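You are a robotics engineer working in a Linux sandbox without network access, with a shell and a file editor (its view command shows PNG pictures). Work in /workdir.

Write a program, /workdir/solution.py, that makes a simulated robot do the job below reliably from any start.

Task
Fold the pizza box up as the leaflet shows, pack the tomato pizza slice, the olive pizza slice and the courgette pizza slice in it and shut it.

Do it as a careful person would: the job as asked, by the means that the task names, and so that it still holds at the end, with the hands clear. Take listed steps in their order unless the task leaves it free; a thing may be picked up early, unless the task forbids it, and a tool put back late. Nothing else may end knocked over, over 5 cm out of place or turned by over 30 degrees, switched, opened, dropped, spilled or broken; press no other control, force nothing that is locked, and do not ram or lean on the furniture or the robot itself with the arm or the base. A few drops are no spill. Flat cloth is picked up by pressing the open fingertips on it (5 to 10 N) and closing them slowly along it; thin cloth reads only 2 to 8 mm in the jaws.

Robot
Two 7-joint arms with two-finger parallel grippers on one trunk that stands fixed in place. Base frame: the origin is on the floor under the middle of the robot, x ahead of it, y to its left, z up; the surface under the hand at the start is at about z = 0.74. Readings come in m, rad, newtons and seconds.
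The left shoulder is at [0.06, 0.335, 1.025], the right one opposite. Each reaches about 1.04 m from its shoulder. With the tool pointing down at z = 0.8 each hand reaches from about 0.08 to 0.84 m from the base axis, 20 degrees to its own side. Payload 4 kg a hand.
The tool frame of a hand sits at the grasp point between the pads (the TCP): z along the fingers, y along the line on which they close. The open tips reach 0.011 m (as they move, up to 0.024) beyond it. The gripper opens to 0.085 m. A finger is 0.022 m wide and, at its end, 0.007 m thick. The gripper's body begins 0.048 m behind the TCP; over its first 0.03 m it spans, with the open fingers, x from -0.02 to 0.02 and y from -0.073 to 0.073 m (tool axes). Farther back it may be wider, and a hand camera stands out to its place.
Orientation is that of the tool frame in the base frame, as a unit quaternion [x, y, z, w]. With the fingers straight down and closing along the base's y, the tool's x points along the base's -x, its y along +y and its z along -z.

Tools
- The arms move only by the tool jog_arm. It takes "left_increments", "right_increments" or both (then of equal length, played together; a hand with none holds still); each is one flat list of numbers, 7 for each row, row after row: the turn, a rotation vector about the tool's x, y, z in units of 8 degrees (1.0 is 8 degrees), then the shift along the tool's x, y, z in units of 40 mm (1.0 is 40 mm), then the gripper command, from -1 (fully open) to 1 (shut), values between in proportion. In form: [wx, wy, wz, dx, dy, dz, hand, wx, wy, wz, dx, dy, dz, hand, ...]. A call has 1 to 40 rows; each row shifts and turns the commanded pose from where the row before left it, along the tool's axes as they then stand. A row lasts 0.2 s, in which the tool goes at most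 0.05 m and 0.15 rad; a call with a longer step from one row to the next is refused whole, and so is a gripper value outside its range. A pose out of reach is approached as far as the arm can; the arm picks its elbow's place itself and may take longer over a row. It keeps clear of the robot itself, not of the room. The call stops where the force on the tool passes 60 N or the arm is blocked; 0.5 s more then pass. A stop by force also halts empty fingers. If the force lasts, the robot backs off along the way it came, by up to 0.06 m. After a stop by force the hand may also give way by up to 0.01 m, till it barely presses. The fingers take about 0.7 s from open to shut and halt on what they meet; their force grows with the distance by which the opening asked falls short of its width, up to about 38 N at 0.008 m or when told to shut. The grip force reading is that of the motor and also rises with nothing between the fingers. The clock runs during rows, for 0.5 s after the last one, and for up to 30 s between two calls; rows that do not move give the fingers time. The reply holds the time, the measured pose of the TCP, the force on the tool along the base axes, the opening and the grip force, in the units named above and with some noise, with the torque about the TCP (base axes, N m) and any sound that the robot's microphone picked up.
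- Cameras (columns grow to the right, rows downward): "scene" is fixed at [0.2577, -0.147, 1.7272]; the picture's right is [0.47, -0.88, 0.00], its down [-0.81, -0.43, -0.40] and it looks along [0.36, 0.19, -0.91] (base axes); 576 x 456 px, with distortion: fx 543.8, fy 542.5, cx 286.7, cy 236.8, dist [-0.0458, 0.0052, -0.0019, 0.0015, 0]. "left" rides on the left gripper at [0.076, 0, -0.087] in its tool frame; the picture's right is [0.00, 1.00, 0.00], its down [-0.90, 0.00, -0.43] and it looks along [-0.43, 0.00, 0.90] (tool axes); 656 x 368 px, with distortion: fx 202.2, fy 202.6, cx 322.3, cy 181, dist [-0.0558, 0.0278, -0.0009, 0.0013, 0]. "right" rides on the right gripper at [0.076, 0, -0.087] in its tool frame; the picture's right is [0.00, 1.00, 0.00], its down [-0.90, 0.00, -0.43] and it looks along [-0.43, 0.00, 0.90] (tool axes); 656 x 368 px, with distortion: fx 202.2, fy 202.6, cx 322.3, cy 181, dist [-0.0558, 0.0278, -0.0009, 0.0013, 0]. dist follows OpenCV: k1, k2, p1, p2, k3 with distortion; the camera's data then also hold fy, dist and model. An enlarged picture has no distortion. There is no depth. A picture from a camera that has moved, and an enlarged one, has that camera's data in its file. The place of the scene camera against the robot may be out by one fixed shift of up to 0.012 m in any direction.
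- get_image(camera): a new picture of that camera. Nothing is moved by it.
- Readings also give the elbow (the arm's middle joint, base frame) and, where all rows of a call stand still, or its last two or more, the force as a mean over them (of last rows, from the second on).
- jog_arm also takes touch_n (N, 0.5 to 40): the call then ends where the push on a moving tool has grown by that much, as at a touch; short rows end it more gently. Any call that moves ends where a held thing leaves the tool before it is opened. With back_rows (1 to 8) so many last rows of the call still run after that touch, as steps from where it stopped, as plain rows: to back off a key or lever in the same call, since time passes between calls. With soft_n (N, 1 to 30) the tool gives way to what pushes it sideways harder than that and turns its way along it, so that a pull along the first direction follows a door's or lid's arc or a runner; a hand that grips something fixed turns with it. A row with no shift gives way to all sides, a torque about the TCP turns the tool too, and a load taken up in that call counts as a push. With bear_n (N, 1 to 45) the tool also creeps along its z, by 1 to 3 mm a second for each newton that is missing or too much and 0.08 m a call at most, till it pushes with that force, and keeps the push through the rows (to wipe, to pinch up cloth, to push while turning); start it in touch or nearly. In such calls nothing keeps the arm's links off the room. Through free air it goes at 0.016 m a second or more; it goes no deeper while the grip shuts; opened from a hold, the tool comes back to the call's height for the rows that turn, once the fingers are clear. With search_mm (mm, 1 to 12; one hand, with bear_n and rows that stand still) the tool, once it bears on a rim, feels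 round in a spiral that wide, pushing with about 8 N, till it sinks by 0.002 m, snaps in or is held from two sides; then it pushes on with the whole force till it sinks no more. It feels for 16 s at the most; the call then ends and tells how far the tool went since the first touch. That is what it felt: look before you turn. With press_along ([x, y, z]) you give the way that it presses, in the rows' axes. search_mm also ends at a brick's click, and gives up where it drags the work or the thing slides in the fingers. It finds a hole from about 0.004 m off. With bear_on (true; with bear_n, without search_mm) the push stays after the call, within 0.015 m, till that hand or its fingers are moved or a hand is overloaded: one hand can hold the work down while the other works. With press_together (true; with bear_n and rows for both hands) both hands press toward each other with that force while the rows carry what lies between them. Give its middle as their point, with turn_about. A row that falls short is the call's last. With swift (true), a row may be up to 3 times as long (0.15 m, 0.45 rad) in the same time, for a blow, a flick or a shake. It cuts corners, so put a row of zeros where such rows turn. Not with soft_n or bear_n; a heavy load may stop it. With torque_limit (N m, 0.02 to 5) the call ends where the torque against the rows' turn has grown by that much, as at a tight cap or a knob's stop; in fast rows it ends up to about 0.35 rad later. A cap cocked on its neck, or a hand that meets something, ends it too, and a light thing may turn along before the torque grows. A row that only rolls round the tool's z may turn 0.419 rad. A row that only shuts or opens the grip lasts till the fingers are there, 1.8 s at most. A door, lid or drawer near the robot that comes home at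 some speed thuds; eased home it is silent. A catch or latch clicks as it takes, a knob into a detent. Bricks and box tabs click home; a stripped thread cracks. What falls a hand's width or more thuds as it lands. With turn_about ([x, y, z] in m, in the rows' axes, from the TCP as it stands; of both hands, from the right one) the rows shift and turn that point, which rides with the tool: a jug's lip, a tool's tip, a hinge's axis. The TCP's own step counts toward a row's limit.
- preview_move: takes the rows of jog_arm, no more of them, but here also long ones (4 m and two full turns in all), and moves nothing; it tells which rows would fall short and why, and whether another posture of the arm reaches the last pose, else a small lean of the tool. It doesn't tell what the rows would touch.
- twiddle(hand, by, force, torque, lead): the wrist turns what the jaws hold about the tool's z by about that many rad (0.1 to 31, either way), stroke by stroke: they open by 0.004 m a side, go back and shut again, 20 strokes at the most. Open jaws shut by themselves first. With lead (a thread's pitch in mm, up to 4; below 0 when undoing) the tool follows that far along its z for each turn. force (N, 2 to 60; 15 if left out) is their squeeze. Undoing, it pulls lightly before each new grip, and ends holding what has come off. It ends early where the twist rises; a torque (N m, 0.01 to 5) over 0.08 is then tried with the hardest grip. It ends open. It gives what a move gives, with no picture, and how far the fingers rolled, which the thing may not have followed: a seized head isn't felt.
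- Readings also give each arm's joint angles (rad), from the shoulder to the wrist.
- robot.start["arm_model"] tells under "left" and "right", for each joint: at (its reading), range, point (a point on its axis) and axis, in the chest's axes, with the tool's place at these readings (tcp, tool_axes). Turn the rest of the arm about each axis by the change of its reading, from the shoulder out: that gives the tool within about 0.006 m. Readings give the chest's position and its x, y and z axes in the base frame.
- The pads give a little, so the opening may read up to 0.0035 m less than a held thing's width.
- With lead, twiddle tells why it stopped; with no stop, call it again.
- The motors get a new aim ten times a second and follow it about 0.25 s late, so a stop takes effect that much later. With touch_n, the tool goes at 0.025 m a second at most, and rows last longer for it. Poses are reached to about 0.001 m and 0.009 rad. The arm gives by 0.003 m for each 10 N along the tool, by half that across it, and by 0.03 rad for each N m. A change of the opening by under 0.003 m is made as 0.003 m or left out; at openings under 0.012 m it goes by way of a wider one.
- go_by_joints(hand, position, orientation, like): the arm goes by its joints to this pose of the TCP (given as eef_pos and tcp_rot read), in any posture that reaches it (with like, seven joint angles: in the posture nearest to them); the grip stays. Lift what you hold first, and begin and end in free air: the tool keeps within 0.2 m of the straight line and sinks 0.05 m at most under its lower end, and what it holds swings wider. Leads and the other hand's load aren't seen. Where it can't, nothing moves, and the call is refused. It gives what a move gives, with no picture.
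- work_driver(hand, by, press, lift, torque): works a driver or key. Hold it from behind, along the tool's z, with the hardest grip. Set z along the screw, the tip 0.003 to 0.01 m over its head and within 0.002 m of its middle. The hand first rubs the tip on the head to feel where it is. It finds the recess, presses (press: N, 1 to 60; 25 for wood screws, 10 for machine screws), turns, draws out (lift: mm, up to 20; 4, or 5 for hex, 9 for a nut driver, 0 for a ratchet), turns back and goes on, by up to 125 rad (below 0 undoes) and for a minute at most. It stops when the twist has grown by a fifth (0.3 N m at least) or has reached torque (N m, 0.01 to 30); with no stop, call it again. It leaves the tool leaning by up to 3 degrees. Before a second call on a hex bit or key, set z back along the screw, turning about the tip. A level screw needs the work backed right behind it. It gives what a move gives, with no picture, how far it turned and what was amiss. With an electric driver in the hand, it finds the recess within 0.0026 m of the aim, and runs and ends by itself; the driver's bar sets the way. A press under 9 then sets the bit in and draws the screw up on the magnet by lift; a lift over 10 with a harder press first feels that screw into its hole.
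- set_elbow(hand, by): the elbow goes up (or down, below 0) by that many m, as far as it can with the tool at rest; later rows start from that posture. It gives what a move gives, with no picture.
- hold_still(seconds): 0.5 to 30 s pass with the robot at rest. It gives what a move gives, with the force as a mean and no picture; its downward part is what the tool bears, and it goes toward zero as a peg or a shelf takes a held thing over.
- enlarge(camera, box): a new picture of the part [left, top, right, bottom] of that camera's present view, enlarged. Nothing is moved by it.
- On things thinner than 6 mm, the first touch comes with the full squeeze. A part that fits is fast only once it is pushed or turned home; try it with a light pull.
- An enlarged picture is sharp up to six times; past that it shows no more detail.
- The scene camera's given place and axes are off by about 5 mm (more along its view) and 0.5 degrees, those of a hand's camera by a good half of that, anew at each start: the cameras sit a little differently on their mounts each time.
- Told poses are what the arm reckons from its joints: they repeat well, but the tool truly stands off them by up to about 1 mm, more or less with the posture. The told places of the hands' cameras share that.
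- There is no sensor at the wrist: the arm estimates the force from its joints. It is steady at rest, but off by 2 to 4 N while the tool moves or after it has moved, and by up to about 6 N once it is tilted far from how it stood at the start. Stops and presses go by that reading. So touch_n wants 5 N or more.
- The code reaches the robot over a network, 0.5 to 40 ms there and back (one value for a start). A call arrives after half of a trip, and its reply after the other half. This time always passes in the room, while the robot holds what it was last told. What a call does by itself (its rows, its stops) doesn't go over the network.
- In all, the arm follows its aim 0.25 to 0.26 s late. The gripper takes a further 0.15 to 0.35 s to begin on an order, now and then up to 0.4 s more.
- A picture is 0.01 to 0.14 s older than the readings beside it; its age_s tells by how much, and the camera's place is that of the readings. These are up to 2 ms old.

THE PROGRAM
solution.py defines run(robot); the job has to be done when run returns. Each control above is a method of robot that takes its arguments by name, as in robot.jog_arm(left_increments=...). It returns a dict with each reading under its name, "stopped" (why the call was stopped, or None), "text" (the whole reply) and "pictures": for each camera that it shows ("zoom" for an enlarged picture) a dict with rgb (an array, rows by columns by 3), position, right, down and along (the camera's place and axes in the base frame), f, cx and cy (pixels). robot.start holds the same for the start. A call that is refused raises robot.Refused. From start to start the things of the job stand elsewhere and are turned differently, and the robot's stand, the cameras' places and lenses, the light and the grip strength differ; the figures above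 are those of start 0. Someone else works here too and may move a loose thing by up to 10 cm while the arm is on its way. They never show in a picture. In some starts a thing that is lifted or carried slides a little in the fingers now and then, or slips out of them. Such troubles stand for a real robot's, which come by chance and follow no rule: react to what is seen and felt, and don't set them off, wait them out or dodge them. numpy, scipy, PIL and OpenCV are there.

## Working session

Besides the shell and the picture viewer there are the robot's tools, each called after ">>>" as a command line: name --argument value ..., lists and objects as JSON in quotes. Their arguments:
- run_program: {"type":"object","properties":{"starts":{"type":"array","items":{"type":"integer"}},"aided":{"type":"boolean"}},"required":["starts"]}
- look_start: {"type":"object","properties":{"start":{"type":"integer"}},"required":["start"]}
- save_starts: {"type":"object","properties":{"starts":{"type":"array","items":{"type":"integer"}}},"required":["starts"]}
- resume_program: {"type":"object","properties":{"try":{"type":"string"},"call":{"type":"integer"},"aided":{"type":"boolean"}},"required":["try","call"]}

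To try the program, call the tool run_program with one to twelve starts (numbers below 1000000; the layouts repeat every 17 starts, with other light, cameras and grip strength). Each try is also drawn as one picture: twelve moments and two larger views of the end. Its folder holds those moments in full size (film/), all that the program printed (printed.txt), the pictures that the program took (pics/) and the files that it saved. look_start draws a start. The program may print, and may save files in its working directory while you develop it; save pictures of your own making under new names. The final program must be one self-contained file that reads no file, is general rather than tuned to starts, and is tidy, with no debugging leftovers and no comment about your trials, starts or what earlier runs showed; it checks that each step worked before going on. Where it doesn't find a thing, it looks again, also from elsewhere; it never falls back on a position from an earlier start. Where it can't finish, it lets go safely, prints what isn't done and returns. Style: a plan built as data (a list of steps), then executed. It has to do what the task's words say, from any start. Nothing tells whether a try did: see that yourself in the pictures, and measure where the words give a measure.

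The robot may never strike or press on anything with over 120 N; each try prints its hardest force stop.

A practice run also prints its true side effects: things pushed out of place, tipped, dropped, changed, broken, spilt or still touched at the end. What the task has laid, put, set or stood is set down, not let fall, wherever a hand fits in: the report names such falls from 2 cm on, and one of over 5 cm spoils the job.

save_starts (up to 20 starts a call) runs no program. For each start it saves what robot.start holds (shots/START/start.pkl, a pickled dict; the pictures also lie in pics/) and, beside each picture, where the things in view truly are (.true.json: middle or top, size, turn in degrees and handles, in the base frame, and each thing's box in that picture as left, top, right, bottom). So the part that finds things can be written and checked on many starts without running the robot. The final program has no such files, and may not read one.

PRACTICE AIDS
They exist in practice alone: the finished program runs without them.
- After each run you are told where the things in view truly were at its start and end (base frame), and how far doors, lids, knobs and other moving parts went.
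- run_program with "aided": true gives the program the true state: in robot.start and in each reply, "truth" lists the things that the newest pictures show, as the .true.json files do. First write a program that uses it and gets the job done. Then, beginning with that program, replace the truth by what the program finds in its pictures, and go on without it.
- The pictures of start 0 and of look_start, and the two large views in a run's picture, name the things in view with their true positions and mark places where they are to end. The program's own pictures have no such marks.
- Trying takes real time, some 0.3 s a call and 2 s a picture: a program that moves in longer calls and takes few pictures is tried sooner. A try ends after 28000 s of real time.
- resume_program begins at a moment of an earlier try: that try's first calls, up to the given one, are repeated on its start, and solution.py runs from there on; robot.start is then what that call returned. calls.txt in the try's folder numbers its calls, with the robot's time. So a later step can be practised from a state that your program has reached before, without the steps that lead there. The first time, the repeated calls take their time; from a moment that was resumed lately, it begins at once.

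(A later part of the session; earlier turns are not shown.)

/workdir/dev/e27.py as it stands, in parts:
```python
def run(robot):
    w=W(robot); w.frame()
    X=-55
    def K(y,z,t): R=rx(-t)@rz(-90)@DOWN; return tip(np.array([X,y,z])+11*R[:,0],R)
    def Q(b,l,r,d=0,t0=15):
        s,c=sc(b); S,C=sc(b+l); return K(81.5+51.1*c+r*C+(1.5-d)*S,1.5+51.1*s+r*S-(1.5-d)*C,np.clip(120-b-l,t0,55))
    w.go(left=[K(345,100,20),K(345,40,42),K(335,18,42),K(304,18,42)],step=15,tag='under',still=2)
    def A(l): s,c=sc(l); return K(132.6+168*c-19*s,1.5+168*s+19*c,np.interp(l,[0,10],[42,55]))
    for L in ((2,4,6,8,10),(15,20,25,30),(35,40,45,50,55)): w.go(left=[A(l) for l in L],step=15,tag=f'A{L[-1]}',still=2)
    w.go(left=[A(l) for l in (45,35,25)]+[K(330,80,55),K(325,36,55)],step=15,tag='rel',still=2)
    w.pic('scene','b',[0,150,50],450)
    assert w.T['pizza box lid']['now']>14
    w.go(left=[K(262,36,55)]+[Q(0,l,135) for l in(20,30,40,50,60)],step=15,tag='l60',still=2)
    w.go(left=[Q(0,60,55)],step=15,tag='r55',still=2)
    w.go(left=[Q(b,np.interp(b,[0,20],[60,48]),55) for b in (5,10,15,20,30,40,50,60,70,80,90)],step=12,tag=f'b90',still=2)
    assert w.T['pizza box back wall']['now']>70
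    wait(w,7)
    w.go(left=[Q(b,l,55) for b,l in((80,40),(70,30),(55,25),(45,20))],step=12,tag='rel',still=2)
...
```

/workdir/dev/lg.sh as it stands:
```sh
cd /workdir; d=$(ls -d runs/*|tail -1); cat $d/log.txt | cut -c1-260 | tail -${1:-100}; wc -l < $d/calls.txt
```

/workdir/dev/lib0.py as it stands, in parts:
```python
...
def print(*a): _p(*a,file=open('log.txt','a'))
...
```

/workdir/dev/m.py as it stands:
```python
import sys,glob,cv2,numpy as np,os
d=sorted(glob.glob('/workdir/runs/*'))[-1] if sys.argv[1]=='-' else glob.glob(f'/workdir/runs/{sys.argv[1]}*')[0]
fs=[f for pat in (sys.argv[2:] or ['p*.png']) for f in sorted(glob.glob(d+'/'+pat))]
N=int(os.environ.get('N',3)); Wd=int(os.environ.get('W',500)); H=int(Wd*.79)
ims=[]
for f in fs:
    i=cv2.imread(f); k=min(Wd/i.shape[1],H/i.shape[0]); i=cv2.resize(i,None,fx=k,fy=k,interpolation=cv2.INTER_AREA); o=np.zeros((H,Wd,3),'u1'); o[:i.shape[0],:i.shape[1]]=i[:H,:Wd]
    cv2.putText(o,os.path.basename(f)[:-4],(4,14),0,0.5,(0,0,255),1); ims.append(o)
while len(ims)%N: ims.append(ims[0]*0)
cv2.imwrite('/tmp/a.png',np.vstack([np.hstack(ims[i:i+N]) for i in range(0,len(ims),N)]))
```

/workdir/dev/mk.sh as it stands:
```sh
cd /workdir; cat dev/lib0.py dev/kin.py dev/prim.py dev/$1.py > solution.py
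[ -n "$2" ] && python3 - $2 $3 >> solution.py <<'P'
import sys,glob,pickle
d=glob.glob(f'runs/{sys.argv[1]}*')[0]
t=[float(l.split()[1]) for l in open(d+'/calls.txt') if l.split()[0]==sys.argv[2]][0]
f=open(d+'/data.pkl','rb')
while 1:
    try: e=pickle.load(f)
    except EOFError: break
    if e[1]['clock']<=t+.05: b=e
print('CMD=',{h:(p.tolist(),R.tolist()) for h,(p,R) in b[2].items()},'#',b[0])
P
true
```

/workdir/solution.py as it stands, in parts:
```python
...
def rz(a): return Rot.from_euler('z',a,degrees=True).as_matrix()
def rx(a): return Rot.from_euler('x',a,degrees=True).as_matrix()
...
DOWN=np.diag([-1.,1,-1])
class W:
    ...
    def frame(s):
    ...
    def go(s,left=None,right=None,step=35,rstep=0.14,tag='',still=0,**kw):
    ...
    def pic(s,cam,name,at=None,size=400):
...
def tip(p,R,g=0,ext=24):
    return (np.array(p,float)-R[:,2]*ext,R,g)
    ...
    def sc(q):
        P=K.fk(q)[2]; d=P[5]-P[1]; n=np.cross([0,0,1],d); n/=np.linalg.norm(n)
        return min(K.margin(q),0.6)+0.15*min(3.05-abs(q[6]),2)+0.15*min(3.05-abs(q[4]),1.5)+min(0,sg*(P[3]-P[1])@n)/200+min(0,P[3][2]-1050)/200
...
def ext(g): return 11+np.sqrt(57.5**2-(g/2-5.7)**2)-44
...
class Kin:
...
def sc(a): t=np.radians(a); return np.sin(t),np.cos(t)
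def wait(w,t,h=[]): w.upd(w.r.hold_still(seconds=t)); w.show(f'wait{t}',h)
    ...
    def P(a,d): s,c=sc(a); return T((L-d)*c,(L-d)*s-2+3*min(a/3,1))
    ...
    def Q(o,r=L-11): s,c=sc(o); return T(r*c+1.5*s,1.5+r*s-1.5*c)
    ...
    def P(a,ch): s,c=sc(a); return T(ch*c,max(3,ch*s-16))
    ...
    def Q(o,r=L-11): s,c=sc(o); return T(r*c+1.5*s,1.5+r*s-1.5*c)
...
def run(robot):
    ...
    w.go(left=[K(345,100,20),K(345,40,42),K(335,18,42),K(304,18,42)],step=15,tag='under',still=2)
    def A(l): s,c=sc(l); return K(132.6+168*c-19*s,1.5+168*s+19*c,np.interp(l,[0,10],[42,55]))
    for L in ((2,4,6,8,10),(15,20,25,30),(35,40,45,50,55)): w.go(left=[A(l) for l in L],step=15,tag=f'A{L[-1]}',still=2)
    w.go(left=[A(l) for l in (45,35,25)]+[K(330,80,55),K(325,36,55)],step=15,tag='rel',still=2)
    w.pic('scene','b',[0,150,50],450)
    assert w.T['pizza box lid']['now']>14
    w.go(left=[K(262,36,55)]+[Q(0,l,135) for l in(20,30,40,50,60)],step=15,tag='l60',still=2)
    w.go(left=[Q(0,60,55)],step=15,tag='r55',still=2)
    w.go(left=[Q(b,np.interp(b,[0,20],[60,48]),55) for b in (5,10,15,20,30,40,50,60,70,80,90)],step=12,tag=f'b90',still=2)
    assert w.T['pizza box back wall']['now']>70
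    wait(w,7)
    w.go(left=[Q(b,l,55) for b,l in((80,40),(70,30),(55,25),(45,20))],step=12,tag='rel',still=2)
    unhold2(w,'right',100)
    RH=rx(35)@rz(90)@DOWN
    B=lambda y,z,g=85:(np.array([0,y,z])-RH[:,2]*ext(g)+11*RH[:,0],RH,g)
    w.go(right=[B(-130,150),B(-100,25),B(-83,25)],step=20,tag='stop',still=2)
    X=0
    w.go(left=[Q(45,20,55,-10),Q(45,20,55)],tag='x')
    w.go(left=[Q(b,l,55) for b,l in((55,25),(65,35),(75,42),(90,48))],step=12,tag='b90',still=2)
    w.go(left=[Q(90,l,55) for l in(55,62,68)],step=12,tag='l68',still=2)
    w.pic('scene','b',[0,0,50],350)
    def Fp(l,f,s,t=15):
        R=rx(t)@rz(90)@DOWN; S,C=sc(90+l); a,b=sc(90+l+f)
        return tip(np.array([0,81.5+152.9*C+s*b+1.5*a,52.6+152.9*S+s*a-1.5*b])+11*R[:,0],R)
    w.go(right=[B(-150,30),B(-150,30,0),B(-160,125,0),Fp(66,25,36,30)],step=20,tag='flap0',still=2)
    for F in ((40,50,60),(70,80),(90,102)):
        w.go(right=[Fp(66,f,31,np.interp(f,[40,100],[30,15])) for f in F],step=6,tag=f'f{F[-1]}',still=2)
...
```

>>> resume_program --try "040_start11" --call 187 --aided true

```text
start 11: the program crashed; ended at 501 s after 7 calls; force stops 0; side effects: pizza box left side is still touched; picture: runs/041_start11/film.png
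truly, at the start (base frame, m): pizza box middle [0.589, 0.226, 0.741], turned 0.0 degrees; tomato pizza slice middle [0.524, -0.095, 0.762], turned -154.0 degrees; pizza box inside top [0.589, 0.227, 0.743], turned 0.0 degrees; olive pizza slice middle [0.555, -0.167, 0.762], turned -160.0 degrees; courgette pizza slice middle [0.585, -0.239, 0.762], turned -160.0 degrees; pizza board middle [0.555, -0.167, 0.746], turned -157.0 degrees; pizza box back wall middle [0.589, 0.333, 0.741], turned to -0.0 degrees (shut 90.0, open 0.0); pizza box left back ear middle [0.472, 0.332, 0.741], turned to 0.0 degrees (shut 90.0, open 0.0); pizza box left side middle [0.472, 0.225, 0.741], turned to 0.0 degrees (shut 90.0, open 0.0); pizza box lid middle [0.588, 0.435, 0.741], turned to 0.0 degrees (shut 90.0, open 0.0); pizza box left lid wing middle [0.482, 0.438, 0.741], turned to 0.0 degrees (shut 90.0, open 0.0); pizza box right back ear middle [0.706, 0.333, 0.741], turned to 0.0 degrees (shut 90.0, open 0.0); pizza box right side middle [0.706, 0.226, 0.741], turned to 0.0 degrees (shut 90.0, open 0.0); pizza box right lid wing middle [0.695, 0.439, 0.741], turned to 0.0 degrees (shut 90.0, open 0.0); pizza box front wall middle [0.59, 0.118, 0.741], turned to -0.0 degrees (shut 90.0, open 0.0); pizza box left front ear middle [0.473, 0.118, 0.741], turned to -0.0 degrees (shut 90.0, open 0.0)
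truly, at the end (base frame, m): pizza box middle [0.594, 0.21, 0.742], turned 9.0 degrees; tomato pizza slice middle [0.524, -0.095, 0.762], turned -154.0 degrees; olive pizza slice middle [0.555, -0.167, 0.762], turned -160.0 degrees; pizza box left side middle [0.503, 0.196, 0.767], turned to 89.8 degrees (shut 90.0, open 0.0); pizza box left front ear middle [0.544, 0.123, 0.767], turned to 89.6 degrees (shut 90.0, open 0.0); pizza box lid flap middle [0.55, 0.496, 0.798], turned to 52.9 degrees (shut 90.0, open 0.0); pizza box wall top middle [0.606, 0.132, 0.792], turned to 93.2 degrees (shut 90.0, open 0.0); pizza box inner wall middle [0.605, 0.136, 0.767], turned to 85.9 degrees (shut 90.0, open 0.0); pizza box front wall middle [0.606, 0.129, 0.767], turned to 89.5 degrees (shut 90.0, open 0.0); pizza box left back ear middle [0.519, 0.28, 0.767], turned to 84.6 degrees (shut 90.0, open 0.0); pizza box left lid wing middle [0.479, 0.4, 0.78], turned to 95.3 degrees (shut 90.0, open 0.0); pizza box lid middle [0.563, 0.414, 0.76], turned to 14.0 degrees (shut 90.0, open 0.0); pizza box back wall middle [0.578, 0.316, 0.742], turned to -0.0 degrees (shut 90.0, open 0.0); pizza box right side middle [0.684, 0.223, 0.767], turned to 89.8 degrees (shut 90.0, open 0.0); pizza box right back ear middle [0.644, 0.297, 0.767], turned to 88.3 degrees (shut 90.0, open 0.0); pizza box right lid wing middle [0.648, 0.426, 0.78], turned to 93.3 degrees (shut 90.0, open 0.0)
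truly, parts that move: pizza box back wall turns from 90 (shut) to 0 (open) degrees: -0 at the start, -0 to 12.2 on the way, -0 at the end; pizza box left back ear turns from 90 (shut) to 0 (open) degrees: 0 at the start, 0 to 84.6 on the way, 84.6 at the end; pizza box left side turns from 90 (shut) to 0 (open) degrees: 0 at the start, 0 to 89.8 on the way, 89.8 at the end; pizza box lid turns from 90 (shut) to 0 (open) degrees: 0 at the start, 0 to 40.9 on the way, 14 at the end; pizza box left lid wing turns from 90 (shut) to 0 (open) degrees: 0 at the start, 0 to 95.3 on the way, 95.3 at the end; pizza box right back ear turns from 90 (shut) to 0 (open) degrees: 0 at the start, 0 to 88.3 on the way, 88.3 at the end; pizza box right side turns from 90 (shut) to 0 (open) degrees: 0 at the start, 0 to 89.8 on the way, 89.8 at the end; pizza box right lid wing turns from 90 (shut) to 0 (open) degrees: 0 at the start, 0 to 93.3 on the way, 93.3 at the end
Traceback (most recent call last):
  File "solution.py", line 262, in run
    assert w.T['pizza box lid']['now']>14
           ^^^^^^^^^^^^^^^^^^^^^^^^^^^^^^
AssertionError
```

```bash
cd /workdir; sh dev/lg.sh 70; N=4 W=400 python3 dev/m.py -
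```

```text
492 under l: e0.2,-0.1,0.3 F0.8,0.5,-0.8  | fw=89.5 lbe=84.6 llw=95.3 ls=89.8 lf=52.8 rbe=88.3 rlw=93.3 rs=89.8 wt=93.3 box=594,210,9.0,0
494 A10 l: e0.1,0.5,0.2 F1.3,2.0,-0.7  | bw=3.7 l=4.0 lf=58.5
496 A30 l: e0.6,0.4,0.4 F1.8,1.9,-1.0  | bw=12.2 l=12.1 lf=70.6 wt=93.2
498 A55 l: e0.4,0.6,1.1 F0.2,3.5,1.1  | bw=9.5 l=40.9 lf=74.8
501 rel l: e-0.3,0.2,-0.2 F0.9,0.8,0.2  | bw=0 l=14.0 lf=52.9
194
```

View /tmp/a.png

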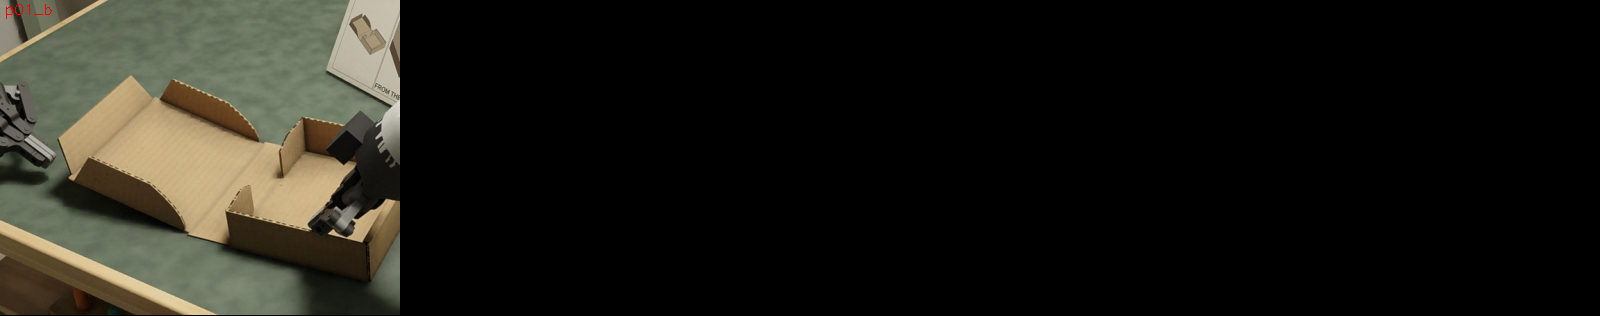

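```bash
cd /workdir; tail -8 runs/041_start11/calls.txt; cd dev; python3 - <<'P'
s=open('e27.py').read()
s=s.replace("""    w.go(left=[K(345,100,20),K(345,40,42),K(335,18,42),K(304,18,42)],step=15,tag='under',still=2)
""","")
s=s.replace("((2,4,6,8,10),(15,20,25,30),(35,40,45,50,55))","((60,65,70,74),)").replace("for l in (45,35,25)]+[K(330,80,55),K(325,36,55)]","for l in (60,45,35,25)]+[K(330,80,55),K(325,36,55)]")
open('e28.py','w').write(s)
P
cd ..; sh dev/mk.sh e28 041 191; tail -1 solution.py | grep -o '#.*'
```

```text
187 488.5 s jog_arm
188 492.2 s jog_arm
189 494.1 s jog_arm
190 495.8 s jog_arm
191 497.7 s jog_arm
192 501.2 s jog_arm
193 501.2 s get_image
194 501.3 s enlarge
# A55
```

>>> resume_program --try "041_start11" --call 191 --aided true

```text
start 11: the program crashed; ended at 515 s after 7 calls; force stops 0; side effects: pizza box lid is still touched; pizza box left side is still touched; pizza box flap is still touched; picture: runs/042_start11/film.png
truly, at the start (base frame, m): pizza box middle [0.589, 0.226, 0.741], turned 0.0 degrees; tomato pizza slice middle [0.524, -0.095, 0.762], turned -154.0 degrees; pizza box inside top [0.589, 0.227, 0.743], turned 0.0 degrees; olive pizza slice middle [0.555, -0.167, 0.762], turned -160.0 degrees; courgette pizza slice middle [0.585, -0.239, 0.762], turned -160.0 degrees; pizza board middle [0.555, -0.167, 0.746], turned -157.0 degrees; pizza box back wall middle [0.589, 0.333, 0.741], turned to -0.0 degrees (shut 90.0, open 0.0); pizza box left back ear middle [0.472, 0.332, 0.741], turned to 0.0 degrees (shut 90.0, open 0.0); pizza box left side middle [0.472, 0.225, 0.741], turned to 0.0 degrees (shut 90.0, open 0.0); pizza box lid middle [0.588, 0.435, 0.741], turned to 0.0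 degrees (shut 90.0, open 0.0); pizza box left lid wing middle [0.482, 0.438, 0.741], turned to 0.0 degrees (shut 90.0, open 0.0); pizza box right back ear middle [0.706, 0.333, 0.741], turned to 0.0 degrees (shut 90.0, open 0.0); pizza box right side middle [0.706, 0.226, 0.741], turned to 0.0 degrees (shut 90.0, open 0.0); pizza box right lid wing middle [0.695, 0.439, 0.741], turned to 0.0 degrees (shut 90.0, open 0.0); pizza box front wall middle [0.59, 0.118, 0.741], turned to -0.0 degrees (shut 90.0, open 0.0); pizza box left front ear middle [0.473, 0.118, 0.741], turned to -0.0 degrees (shut 90.0, open 0.0)
truly, at the end (base frame, m): pizza box middle [0.595, 0.208, 0.742], turned 8.0 degrees; tomato pizza slice middle [0.524, -0.095, 0.762], turned -154.0 degrees; olive pizza slice middle [0.555, -0.167, 0.762], turned -160.0 degrees; pizza box left lid wing middle [0.51, 0.223, 0.821], turned to 106.0 degrees (shut 90.0, open 0.0); pizza box lid middle [0.589, 0.248, 0.834], turned to 76.9 degrees (shut 90.0, open 0.0); pizza box left side middle [0.504, 0.195, 0.767], turned to 89.7 degrees (shut 90.0, open 0.0); pizza box left front ear middle [0.544, 0.122, 0.767], turned to 89.6 degrees (shut 90.0, open 0.0); pizza box left back ear middle [0.505, 0.247, 0.767], turned to 162.9 degrees (shut 90.0, open 0.0); pizza box wall top middle [0.605, 0.131, 0.793], turned to 93.2 degrees (shut 90.0, open 0.0); pizza box back wall middle [0.582, 0.299, 0.766], turned to 66.8 degrees (shut 90.0, open 0.0); pizza box lid flap middle [0.6, 0.167, 0.874], turned to 52.5 degrees (shut 90.0, open 0.0); pizza box inner wall middle [0.605, 0.134, 0.767], turned to 86.0 degrees (shut 90.0, open 0.0); pizza box front wall middle [0.606, 0.127, 0.768], turned to 89.5 degrees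 (shut 90.0, open 0.0); pizza box right lid wing middle [0.672, 0.246, 0.821], turned to 102.9 degrees (shut 90.0, open 0.0); pizza box right back ear middle [0.671, 0.27, 0.768], turned to 165.9 degrees (shut 90.0, open 0.0); pizza box right side middle [0.685, 0.221, 0.768], turned to 89.8 degrees (shut 90.0, open 0.0)
truly, parts that move: pizza box back wall turns from 90 (shut) to 0 (open) degrees: -0 at the start, -0 to 66.8 on the way, 66.8 at the end; pizza box left back ear turns from 90 (shut) to 0 (open) degrees: 0 at the start, 0 to 162.9 on the way, 162.9 at the end; pizza box left side turns from 90 (shut) to 0 (open) degrees: 0 at the start, 0 to 89.8 on the way, 89.7 at the end; pizza box lid turns from 90 (shut) to 0 (open) degrees: 0 at the start, 0 to 76.9 on the way, 76.9 at the end; pizza box left lid wing turns from 90 (shut) to 0 (open) degrees: 0 at the start, 0 to 106 on the way, 106 at the end; pizza box right back ear turns from 90 (shut) to 0 (open) degrees: 0 at the start, 0 to 165.9 on the way, 165.9 at the end; pizza box right side turns from 90 (shut) to 0 (open) degrees: 0 at the start, 0 to 89.8 on the way, 89.8 at the end; pizza box right lid wing turns from 90 (shut) to 0 (open) degrees: 0 at the start, 0 to 102.9 on the way, 102.9 at the end
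Traceback (most recent call last):
  File "solution.py", line 265, in run
    assert w.T['pizza box back wall']['now']>70
           ^^^^^^^^^^^^^^^^^^^^^^^^^^^^^^^^^^^^
AssertionError
```

```bash
cd /workdir; sh dev/lg.sh 70; N=4 W=400 python3 dev/m.py -
```

```text
499 A74 l: e0.3,-0.0,2.4 F-0.0,3.7,4.4  | fw=89.5 lbe=84.6 llw=95.3 ls=89.8 l=73.1 lf=63.6 rbe=88.3 rlw=93.3 rs=89.8 wt=93.2 box=594,209,9.0,0
504 rel l: e0.3,0.3,0.1 F0.4,1.2,0.5  | l=29.6 lf=53.0
508 l60 l: e0.6,-0.4,0.2 F1.0,1.0,-1.5  | bw=5.9 iw=85.9 lfe=89.6 l=52.3
510 r55 l: e0.9,-0.3,1.6 F0.6,2.8,0.3  | bw=6.2 iw=86.0 llw=95.2 l=49.8 lf=52.6
515 b90 l: e0.7,0.7,1.6 F1.4,2.2,1.8  | bw=66.8 lbe=162.9 llw=106.0 ls=89.7 l=76.9 lf=52.5 rbe=165.9 rlw=102.9 box=595,208,8.0,0
198
```

View /tmp/a.png

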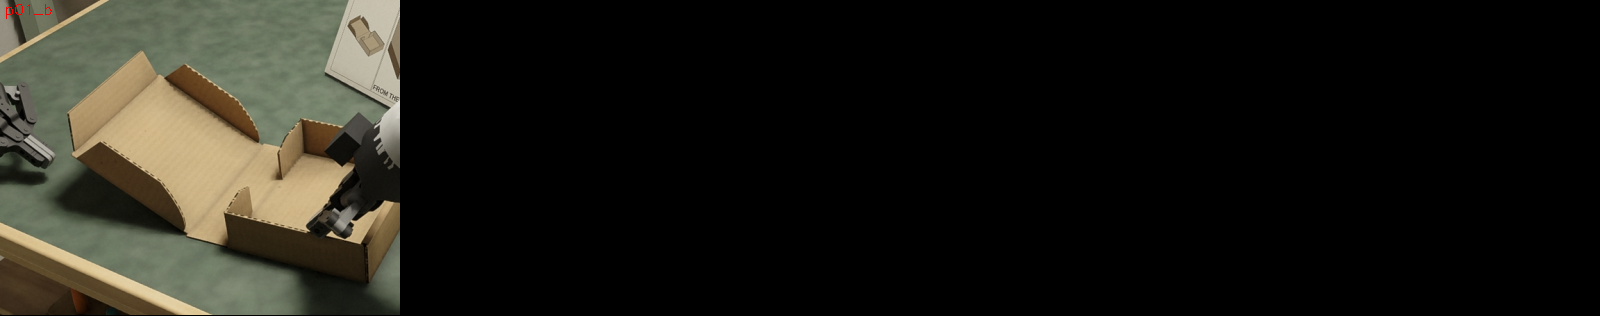

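View /workdir/dev/ortho_raw.png

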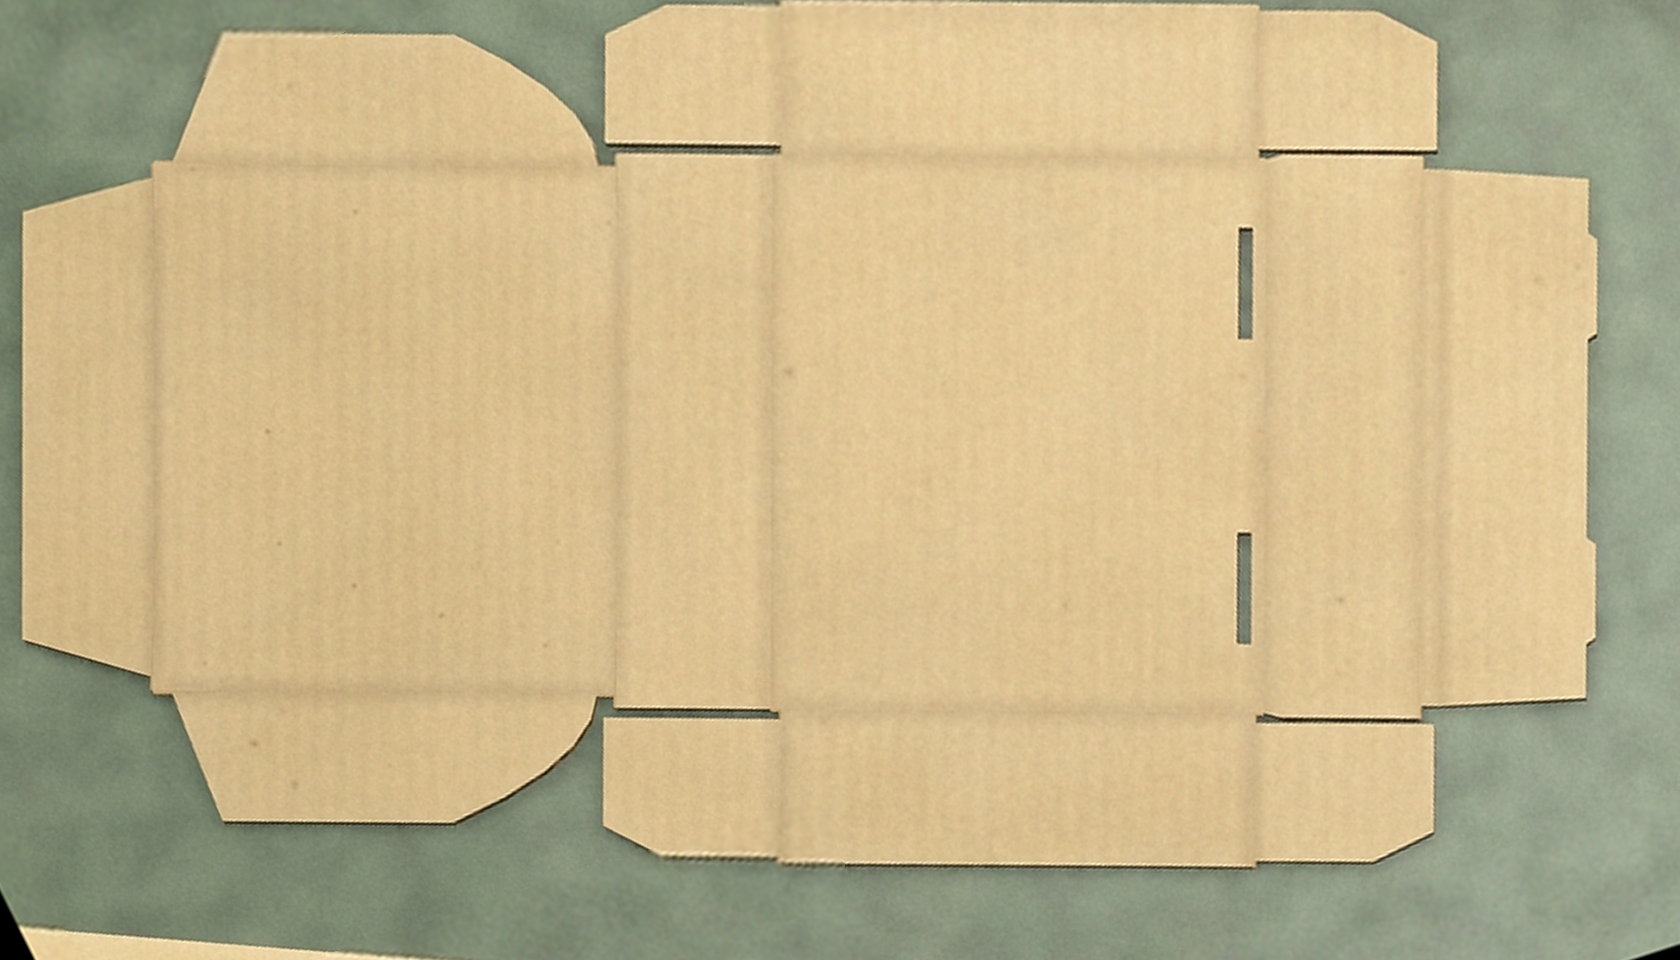

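```bash
cd /workdir
python3 -c "
import cv2; print(cv2.imread('dev/ortho_raw.png').shape)"; ls /tmp/*.py
```

```text
(960, 1680, 3)
/tmp/fit.py
/tmp/g.py
/tmp/k.py
/tmp/l.py
/tmp/s.py
```

```bash
cd /workdir
python3 - <<'P'
import numpy as np
U=[6.3,8.7,14,28.7,53,130];D=[0,10,19.3,31,43.6,43]
for b in range(0,91,10):
    h=np.array([81.5+51.1*np.cos(np.radians(b)),1.5+51.1*np.sin(np.radians(b))])
    for l in range(0,130):
        a=np.radians(b+l);ok=True
        for y,z in ((79.7,51),(76.7,51)):
            v=np.array([y,z])-h;u=v@[np.cos(a),np.sin(a)];d=v@[-np.sin(a),np.cos(a)]
            if u>6.3 and d<np.interp(u,U,D): ok=False
        if not ok: break
    print(b,l)
P
cd dev; python3 - <<'P'
s=open('e28.py').read()
a=s.index("    def A(l)"); b=s.index("    assert w.T['pizza box back wall']")
s=s[:a]+"""    w.go(left=[K(320,24,48),K(270,24,48),K(262,45,55)]+[Q(0,l,135) for l in(25,30,40,50,55)],step=15,tag='l55',still=2)
    w.go(left=[Q(0,55,48)],step=15,tag='r48',still=2)
    for B in ((5,10,15,20,30),(40,50),(60,),(70,),(80,90)):
        w.go(left=[Q(b,np.interp(b,[0,30],[55,32]),48) for b in B],step=12,tag=f'b{B[-1]}',still=2)
"""+s[b:]
s=s.replace("[Q(b,l,55) for b,l in((80,40),(70,30),(55,25),(45,20))]","[Q(b,l,48) for b,l in((80,30),(70,25),(55,20),(45,15),(40,10))]")
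s=s.replace("[Q(45,20,55,-10),Q(45,20,55)]","[Q(45,18,25,-10),Q(45,18,25)]")
s=s.replace("[Q(b,l,55) for b,l in((55,25),(65,35),(75,42),(90,48))],step=12,tag='b90',still=2)","[Q(b,l,25) for b,l in((55,22),(65,25),(75,28),(90,32))],step=12,tag='b90',still=2)\n    w.go(left=[Q(90,l,r) for l,r in((40,35),(48,50))],step=12,tag='l48',still=2)")
open('e29.py','w').write(s)
P
cd ..; sh dev/mk.sh e29 041 192; tail -1 solution.py | grep -o '#.*'
```

```text
0 100
10 93
20 86
30 80
40 72
50 65
60 58
70 53
80 55
90 129
# rel
```

>>> resume_program --try "041_start11" --call 192 --aided true

```text
start 11: the program ran to its end; ended at 636 s after 40 calls; force stops 0; side effects: pizza box lid is still touched; picture: runs/043_start11/film.png
truly, at the start (base frame, m): pizza box middle [0.589, 0.226, 0.741], turned 0.0 degrees; tomato pizza slice middle [0.524, -0.095, 0.762], turned -154.0 degrees; pizza box inside top [0.589, 0.227, 0.743], turned 0.0 degrees; olive pizza slice middle [0.555, -0.167, 0.762], turned -160.0 degrees; courgette pizza slice middle [0.585, -0.239, 0.762], turned -160.0 degrees; pizza board middle [0.555, -0.167, 0.746], turned -157.0 degrees; pizza box back wall middle [0.589, 0.333, 0.741], turned to -0.0 degrees (shut 90.0, open 0.0); pizza box left back ear middle [0.472, 0.332, 0.741], turned to 0.0 degrees (shut 90.0, open 0.0); pizza box left side middle [0.472, 0.225, 0.741], turned to 0.0 degrees (shut 90.0, open 0.0); pizza box lid middle [0.588, 0.435, 0.741], turned to 0.0 degrees (shut 90.0, open 0.0); pizza box left lid wing middle [0.482, 0.438, 0.741], turned to 0.0 degrees (shut 90.0, open 0.0); pizza box right back ear middle [0.706, 0.333, 0.741], turned to 0.0 degrees (shut 90.0, open 0.0); pizza box right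 side middle [0.706, 0.226, 0.741], turned to 0.0 degrees (shut 90.0, open 0.0); pizza box right lid wing middle [0.695, 0.439, 0.741], turned to 0.0 degrees (shut 90.0, open 0.0); pizza box front wall middle [0.59, 0.118, 0.741], turned to -0.0 degrees (shut 90.0, open 0.0); pizza box left front ear middle [0.473, 0.118, 0.741], turned to -0.0 degrees (shut 90.0, open 0.0)
truly, at the end (base frame, m): pizza box middle [0.593, 0.216, 0.741], turned 8.0 degrees; tomato pizza slice middle [0.524, -0.095, 0.762], turned -154.0 degrees; pizza box inside top [0.593, 0.218, 0.743], turned 8.0 degrees; pizza box lid middle [0.588, 0.248, 0.842], turned to 58.7 degrees (shut 90.0, open 0.0); pizza box wall top middle [0.604, 0.138, 0.792], turned to 92.9 degrees (shut 90.0, open 0.0); pizza box front wall middle [0.605, 0.135, 0.767], turned to 89.5 degrees (shut 90.0, open 0.0); pizza box inner wall middle [0.604, 0.142, 0.767], turned to 86.3 degrees (shut 90.0, open 0.0); pizza box lid flap middle [0.6, 0.171, 0.896], turned to 30.0 degrees (shut 90.0, open 0.0); pizza box left front ear middle [0.543, 0.13, 0.767], turned to 89.6 degrees (shut 90.0, open 0.0); pizza box right lid wing middle [0.676, 0.245, 0.829], turned to 93.0 degrees (shut 90.0, open 0.0); pizza box left lid wing middle [0.506, 0.221, 0.829], turned to 94.8 degrees (shut 90.0, open 0.0); pizza box back wall middle [0.581, 0.301, 0.767], turned to 80.3 degrees (shut 90.0, open 0.0); pizza box left back ear middle [0.519, 0.285, 0.767], turned to 89.0 degrees (shut 90.0, open 0.0); pizza box right side middle [0.684, 0.229, 0.767], turned to 89.7 degrees (shut 90.0, open 0.0); pizza box left side middle [0.502, 0.203, 0.767], turned to 89.8 degrees (shut 90.0, open 0.0); box leaflet middle [0.877, 0.151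, 0.873], turned -106.0 degrees
truly, parts that move: pizza box back wall turns from 90 (shut) to 0 (open) degrees: -0 at the start, -0 to 90.5 on the way, 80.3 at the end; pizza box left back ear turns from 90 (shut) to 0 (open) degrees: 0 at the start, 0 to 90.1 on the way, 89 at the end; pizza box left side turns from 90 (shut) to 0 (open) degrees: 0 at the start, 0 to 89.8 on the way, 89.8 at the end; pizza box lid turns from 90 (shut) to 0 (open) degrees: 0 at the start, 0 to 88.1 on the way, 58.7 at the end; pizza box left lid wing turns from 90 (shut) to 0 (open) degrees: 0 at the start, 0 to 95.3 on the way, 94.8 at the end; pizza box right back ear turns from 90 (shut) to 0 (open) degrees: 0 at the start, 0 to 90.4 on the way, 89 at the end; pizza box right side turns from 90 (shut) to 0 (open) degrees: 0 at the start, 0 to 89.8 on the way, 89.7 at the end; pizza box right lid wing turns from 90 (shut) to 0 (open) degrees: 0 at the start, 0 to 93.3 on the way, 93 at the end
```

```bash
cd /workdir; sh dev/lg.sh 70; N=3 W=500 python3 dev/m.py -
```

```text
505 l55 l: e0.4,0.2,0.3 F1.3,2.7,-0.3  | bw=13.1 fw=89.5 lbe=84.6 llw=95.3 ls=89.8 l=37.8 lf=52.9 rbe=88.3 rlw=93.3 rs=89.8 wt=93.2 box=594,210,9.0,0
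507 r48 l: e0.7,1.9,0.4 F1.1,4.8,1.4  | bw=7.3 llw=95.2 l=39.1 lf=75.8 rlw=93.2 box=594,209,9.0,0
509 b30 l: e0.5,-0.0,-0.5 F1.5,2.4,-2.0  | bw=28.5 l=32.6 lf=53.2 box=594,209,9.0,1
511 b50 l: e0.2,0.4,0.7 F1.2,2.4,-0.9  | bw=48.7 lbe=86.8 l=32.4
512 b60 l: e0.5,0.4,0.3 F1.6,1.5,-0.3  | bw=58.5 lbe=87.6 l=32.5 box=594,209,9.0,0
513 b70 l: e0.5,0.3,0.4 F-0.4,1.9,-0.1  | bw=69.2 lbe=88.3 l=31.4
515 b90 l: e0.7,0.8,-0.1 F0.7,2.3,0.8  | bw=89.4 lbe=89.6 l=30.9 rbe=89.6
522 wait7  | bw=89.6 l=30.4
526 rel l: e-0.1,0.3,-0.0 F1.3,0.5,0.8  | bw=43.9 lbe=86.4 l=17.3 rbe=88.4
529 unhold r: e-0.5,-0.3,0.3 F-0.2,2.5,-0.9  | bw=43.3 lbe=86.3 l=17.1
533 stop r: e-0.2,0.6,-0.8 F0.8,2.4,0.2  | bw=42.5 l=16.8 rbe=88.3 box=594,211,9.0,0
535 x l: e0.5,0.3,0.9 F1.3,1.4,-0.6  | bw=44.9 lbe=86.5 box=594,210,8.0,0
537 b90 l: e0.1,1.0,1.1 F1.5,3.3,0.1  | bw=90.5 lbe=90.0 l=24.0 lf=53.1 rbe=90.0 box=594,209,9.0,0
539 l48 l: e0.3,1.8,1.9 F1.4,3.0,0.4  | lbe=90.1 l=46.0 rbe=90.4 wt=93.0 box=594,209,8.0,4
540 l68 l: e0.3,0.7,1.5 F2.3,0.6,2.1  | l=64.8 lf=52.9 box=594,210,8.0,0
544 flap0 r: e-0.1,0.4,-0.2 F0.5,3.5,-0.9  | iw=86.2 lbe=90.0 lfe=89.6 l=64.4 rbe=90.0 box=594,209,8.0,0
546 f60 r: e-0.8,0.5,-0.3 F-0.4,1.2,0.5  | bw=90.4 lbe=89.9 l=65.7 lf=59.2 rbe=89.9 box=594,210,8.0,0
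547 f80 r: e-1.0,0.4,-0.0 F-1.5,1.2,-0.4  | bw=90.2 lbe=89.8 l=68.0 lf=65.5 rbe=89.8 box=593,216,8.0,0
548 f102 r: e-0.2,0.5,-0.2 F0.4,1.9,1.5  | bw=89.5 lbe=89.6 l=71.1 lf=69.5 rbe=89.6 box=592,223,8.0,0
550 l76 l: e0.2,0.5,1.2 F0.8,0.9,1.2 r: e0.0,0.4,0.3 F0.1,2.0,1.3  | bw=90.0 l=81.1 lf=58.1 box=591,226,8.0,0
552 away r: e0.2,0.3,0.1 F0.1,1.6,1.3  | bw=89.9 l=81.0 lf=53.4
554 l82 l: e0.7,0.5,2.2 F0.0,-0.4,2.8  | bw=90.5 lbe=90.0 l=84.0 lf=51.1 rbe=90.0 box=591,225,8.0,0
555 l86 l: e0.7,0.9,4.9 F-0.6,0.9,6.8  | l=85.5 lf=41.0 box=591,226,8.0,0
556 l90 l: e0.6,1.0,7.7 F-2.1,1.1,12.4  | l=86.4 lf=32.6 box=591,225,8.0,0
558 l94 l: e0.5,0.8,10.9 F-3.5,1.6,17.6  | l=87.0 lf=24.8
559 l98 l: e0.6,0.5,14.3 F-5.2,2.4,23.1  | fw=89.4 l=87.4 lf=18.7
566 wait7  | fw=89.5 l=88.1 lf=7.6 box=592,225,8.0,0
568 up0 l: e1.2,0.6,6.6 F0.3,1.3,10.0  | l=87.9 lf=10.9
569 up-5 l: e1.3,0.8,2.4 F2.4,0.6,2.9  | l=87.2 lf=22.3
571 up-15 l: e0.2,-0.4,0.7 F-0.1,1.2,0.9  | bw=89.2 lbe=89.6 l=78.8 lf=29.9 rbe=89.6 box=591,224,8.0,0
575 up-60 l: e1.1,-0.4,0.3 F0.5,0.2,0.1  | bw=80.3 lbe=89.0 l=58.7 rbe=89.0 box=593,216,8.0,0
605 wait30  | llw=94.8 lf=30.0 rlw=93.0
636 wait30  | iw=86.3 rs=89.7 wt=92.9
232
```

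View /tmp/a.png

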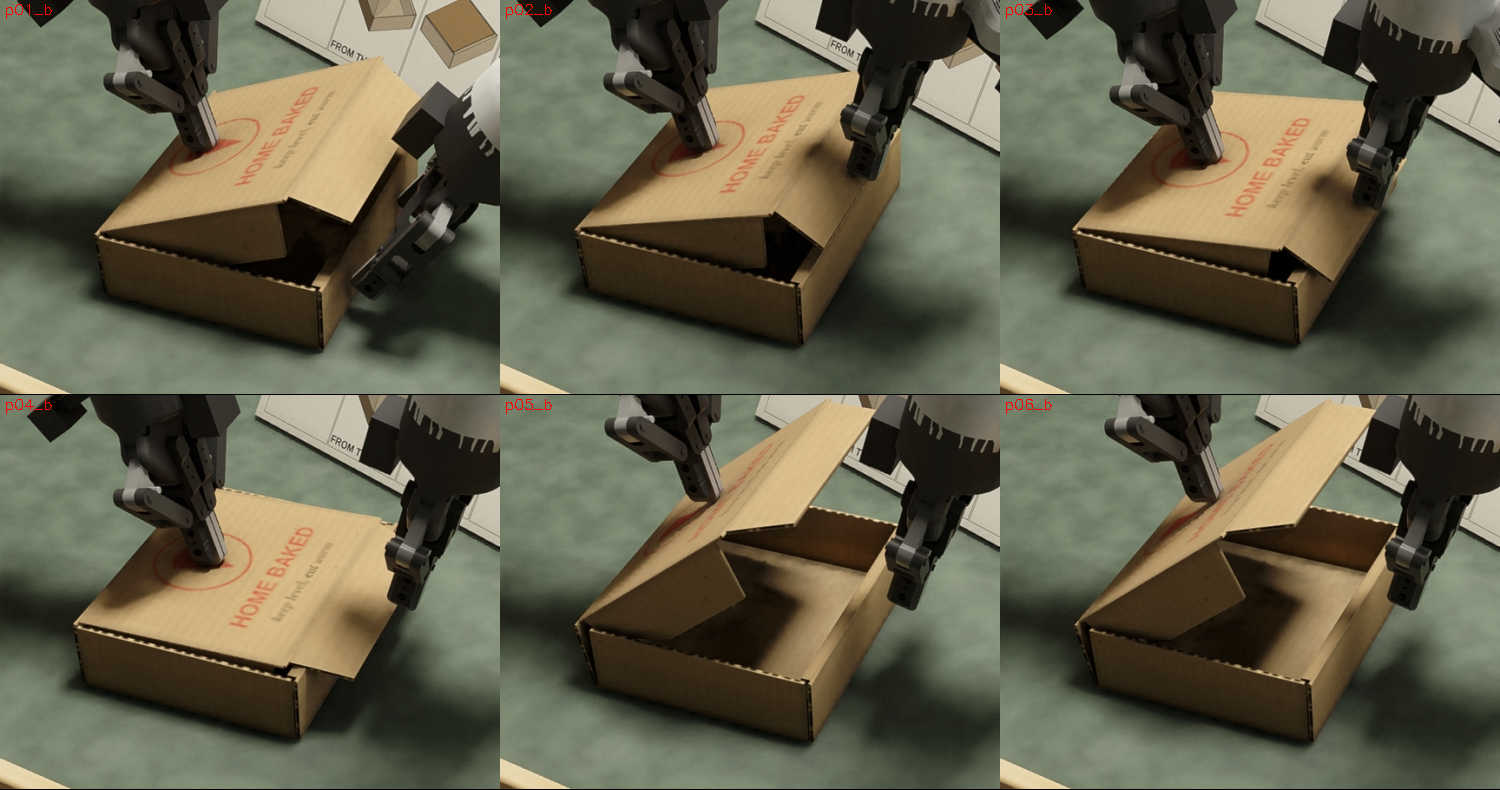

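```bash
cd /workdir
grep -n " 54[0-9]\." runs/043_start11/calls.txt; cd dev; cat > e30.py <<'E'
def run(robot):
    w=W(robot); w.frame(); X=0
    def K(y,z,t,g=0): R=rx(-t)@rz(-90)@DOWN; return (np.array([X,y,z])+11*R[:,0]-R[:,2]*ext(g),R,g)
    RH=rx(35)@rz(90)@DOWN
    B=lambda y,z,g=85:(np.array([0,y,z])-RH[:,2]*ext(g)+11*RH[:,0],RH,g)
    def Fp(l,f,s,t=15):
        R=rx(t)@rz(90)@DOWN; S,C=sc(90+l); a,b=sc(90+l+f)
        return tip(np.array([0,81.5+152.9*C+s*b+1.5*a,52.6+152.9*S+s*a-1.5*b])+11*R[:,0],R)
    w.go(right=[B(-150,30),B(-150,30,0),B(-160,125,0),Fp(64,25,36,30)],step=20,tag='flap0',still=2)
    w.go(right=[Fp(64,45,31,30),Fp(65,55,31,28),Fp(67,62,31,26)],step=6,tag='take',still=2)
    w.go(left=[K(45,110,15),K(105,100,25,85),K(100,42,25,85),K(83,42,25,85)],step=20,tag='behind',still=2)
    w.pic('scene','b',[0,0,50],350)
    for F in ((70,80),(90,102)):
        w.go(right=[Fp(67,f,31,np.interp(f,[60,100],[26,15])) for f in F],step=6,tag=f'f{F[-1]}',still=2)
    w.pic('scene','b',[0,0,50],350)
    w.go(right=[Fp(l,102,31) for l in(68,70,72,74,76)],step=12,tag='l76',still=2)
    w.pic('scene','b',[0,0,50],350)
    p=Fp(76,102,31)
    w.go(right=[(p[0]+[0,-25,3],p[1])],step=5,tag='away',still=2)
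    R=p[1]; P=lambda z,y=-45:tip(np.array([0,y,z])+11*R[:,0]*0,R)
    w.go(right=[(p[0]+[0,-25,60],p[1]),P(115)],tag='top',still=2)
    for z in (85,75,65,58,54,51): w.go(right=[P(z)],step=4,tag=f'z{z}',still=2)
    w.pic('scene','b',[0,0,50],350)
    wait(w,7)
    w.go(left=[K(100,42,25,85),K(140,120,25,85)],step=6,tag='leftaway',still=2)
    for z in(56,60,70,130): w.go(right=[P(z)],step=4,tag=f'up{z}',still=2)
    w.pic('scene','b',[0,0,50],350)
    wait(w,30); wait(w,30)
    w.pic('scene','b',[0,0,50],350)
E
cd ..; n=$(grep " 540\." runs/043_start11/calls.txt | head -1| cut -d' ' -f1); echo $n; sh dev/mk.sh e30 043 $n; tail -1 solution.py | grep -o '#.*'
```

```text
207:207 540.1 s jog_arm
208:208 540.1 s get_image
209:209 540.1 s enlarge
210:210 543.9 s jog_arm
211:211 545.6 s jog_arm
212:212 546.9 s jog_arm
213:213 548.4 s jog_arm
214:214 548.4 s enlarge
207
# l68
```

>>> resume_program --try "043_start11" --call 207 --aided true

```text
start 11: the program ran to its end; ended at 648 s after 29 calls; force stops 0; side effects: none; picture: runs/044_start11/film.png
truly, at the start (base frame, m): pizza box middle [0.589, 0.226, 0.741], turned 0.0 degrees; tomato pizza slice middle [0.524, -0.095, 0.762], turned -154.0 degrees; pizza box inside top [0.589, 0.227, 0.743], turned 0.0 degrees; olive pizza slice middle [0.555, -0.167, 0.762], turned -160.0 degrees; courgette pizza slice middle [0.585, -0.239, 0.762], turned -160.0 degrees; pizza board middle [0.555, -0.167, 0.746], turned -157.0 degrees; pizza box back wall middle [0.589, 0.333, 0.741], turned to -0.0 degrees (shut 90.0, open 0.0); pizza box left back ear middle [0.472, 0.332, 0.741], turned to 0.0 degrees (shut 90.0, open 0.0); pizza box left side middle [0.472, 0.225, 0.741], turned to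 0.0 degrees (shut 90.0, open 0.0); pizza box lid middle [0.588, 0.435, 0.741], turned to 0.0 degrees (shut 90.0, open 0.0); pizza box left lid wing middle [0.482, 0.438, 0.741], turned to 0.0 degrees (shut 90.0, open 0.0); pizza box right back ear middle [0.706, 0.333, 0.741], turned to 0.0 degrees (shut 90.0, open 0.0); pizza box right side middle [0.706, 0.226, 0.741], turned to 0.0 degrees (shut 90.0, open 0.0); pizza box right lid wing middle [0.695, 0.439, 0.741], turned to 0.0 degrees (shut 90.0, open 0.0); pizza box front wall middle [0.59, 0.118, 0.741], turned to -0.0 degrees (shut 90.0, open 0.0); pizza box left front ear middle [0.473, 0.118, 0.741], turned to -0.0 degrees (shut 90.0, open 0.0)
truly, at the end (base frame, m): pizza box middle [0.599, 0.18, 0.741], turned 8.0 degrees; pizza box inside top [0.599, 0.182, 0.743], turned 8.0 degrees; pizza box lid middle [0.582, 0.296, 0.857], turned to 39.0 degrees (shut 90.0, open 0.0); pizza box wall top middle [0.61, 0.103, 0.792], turned to 93.0 degrees (shut 90.0, open 0.0); pizza box lid flap middle [0.584, 0.281, 0.946], turned to 53.4 degrees (shut 90.0, open 0.0); pizza box left lid wing middle [0.5, 0.264, 0.861], turned to 95.2 degrees (shut 90.0, open 0.0); pizza box right lid wing middle [0.67, 0.289, 0.861], turned to 93.2 degrees (shut 90.0, open 0.0); pizza box inner wall middle [0.61, 0.106, 0.767], turned to 86.2 degrees (shut 90.0, open 0.0); pizza box back wall middle [0.584, 0.277, 0.761], turned to 49.5 degrees (shut 90.0, open 0.0); pizza box front wall middle [0.611, 0.099, 0.767], turned to 89.5 degrees (shut 90.0, open 0.0); pizza box left front ear middle [0.549, 0.093, 0.767], turned to 89.6 degrees (shut 90.0, open 0.0); pizza box left side middle [0.508, 0.167, 0.767], turned to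 89.8 degrees (shut 90.0, open 0.0); pizza box right side middle [0.69, 0.194, 0.767], turned to 89.8 degrees (shut 90.0, open 0.0); pizza box left back ear middle [0.525, 0.25, 0.767], turned to 86.9 degrees (shut 90.0, open 0.0); pizza box right back ear middle [0.65, 0.268, 0.767], turned to 88.4 degrees (shut 90.0, open 0.0); box leaflet middle [0.877, 0.151, 0.873], turned -106.0 degrees
truly, parts that move: pizza box back wall turns from 90 (shut) to 0 (open) degrees: -0 at the start, -0 to 90.5 on the way, 49.5 at the end; pizza box left back ear turns from 90 (shut) to 0 (open) degrees: 0 at the start, 0 to 90.1 on the way, 86.9 at the end; pizza box left side turns from 90 (shut) to 0 (open) degrees: 0 at the start, 0 to 89.8 on the way, 89.8 at the end; pizza box lid turns from 90 (shut) to 0 (open) degrees: 0 at the start, 0 to 75 on the way, 39 at the end; pizza box left lid wing turns from 90 (shut) to 0 (open) degrees: 0 at the start, 0 to 95.3 on the way, 95.2 at the end; pizza box right back ear turns from 90 (shut) to 0 (open) degrees: 0 at the start, 0 to 90.4 on the way, 88.4 at the end; pizza box right side turns from 90 (shut) to 0 (open) degrees: 0 at the start, 0 to 89.8 on the way, 89.8 at the end; pizza box right lid wing turns from 90 (shut) to 0 (open) degrees: 0 at the start, 0 to 93.3 on the way, 93.2 at the end
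```

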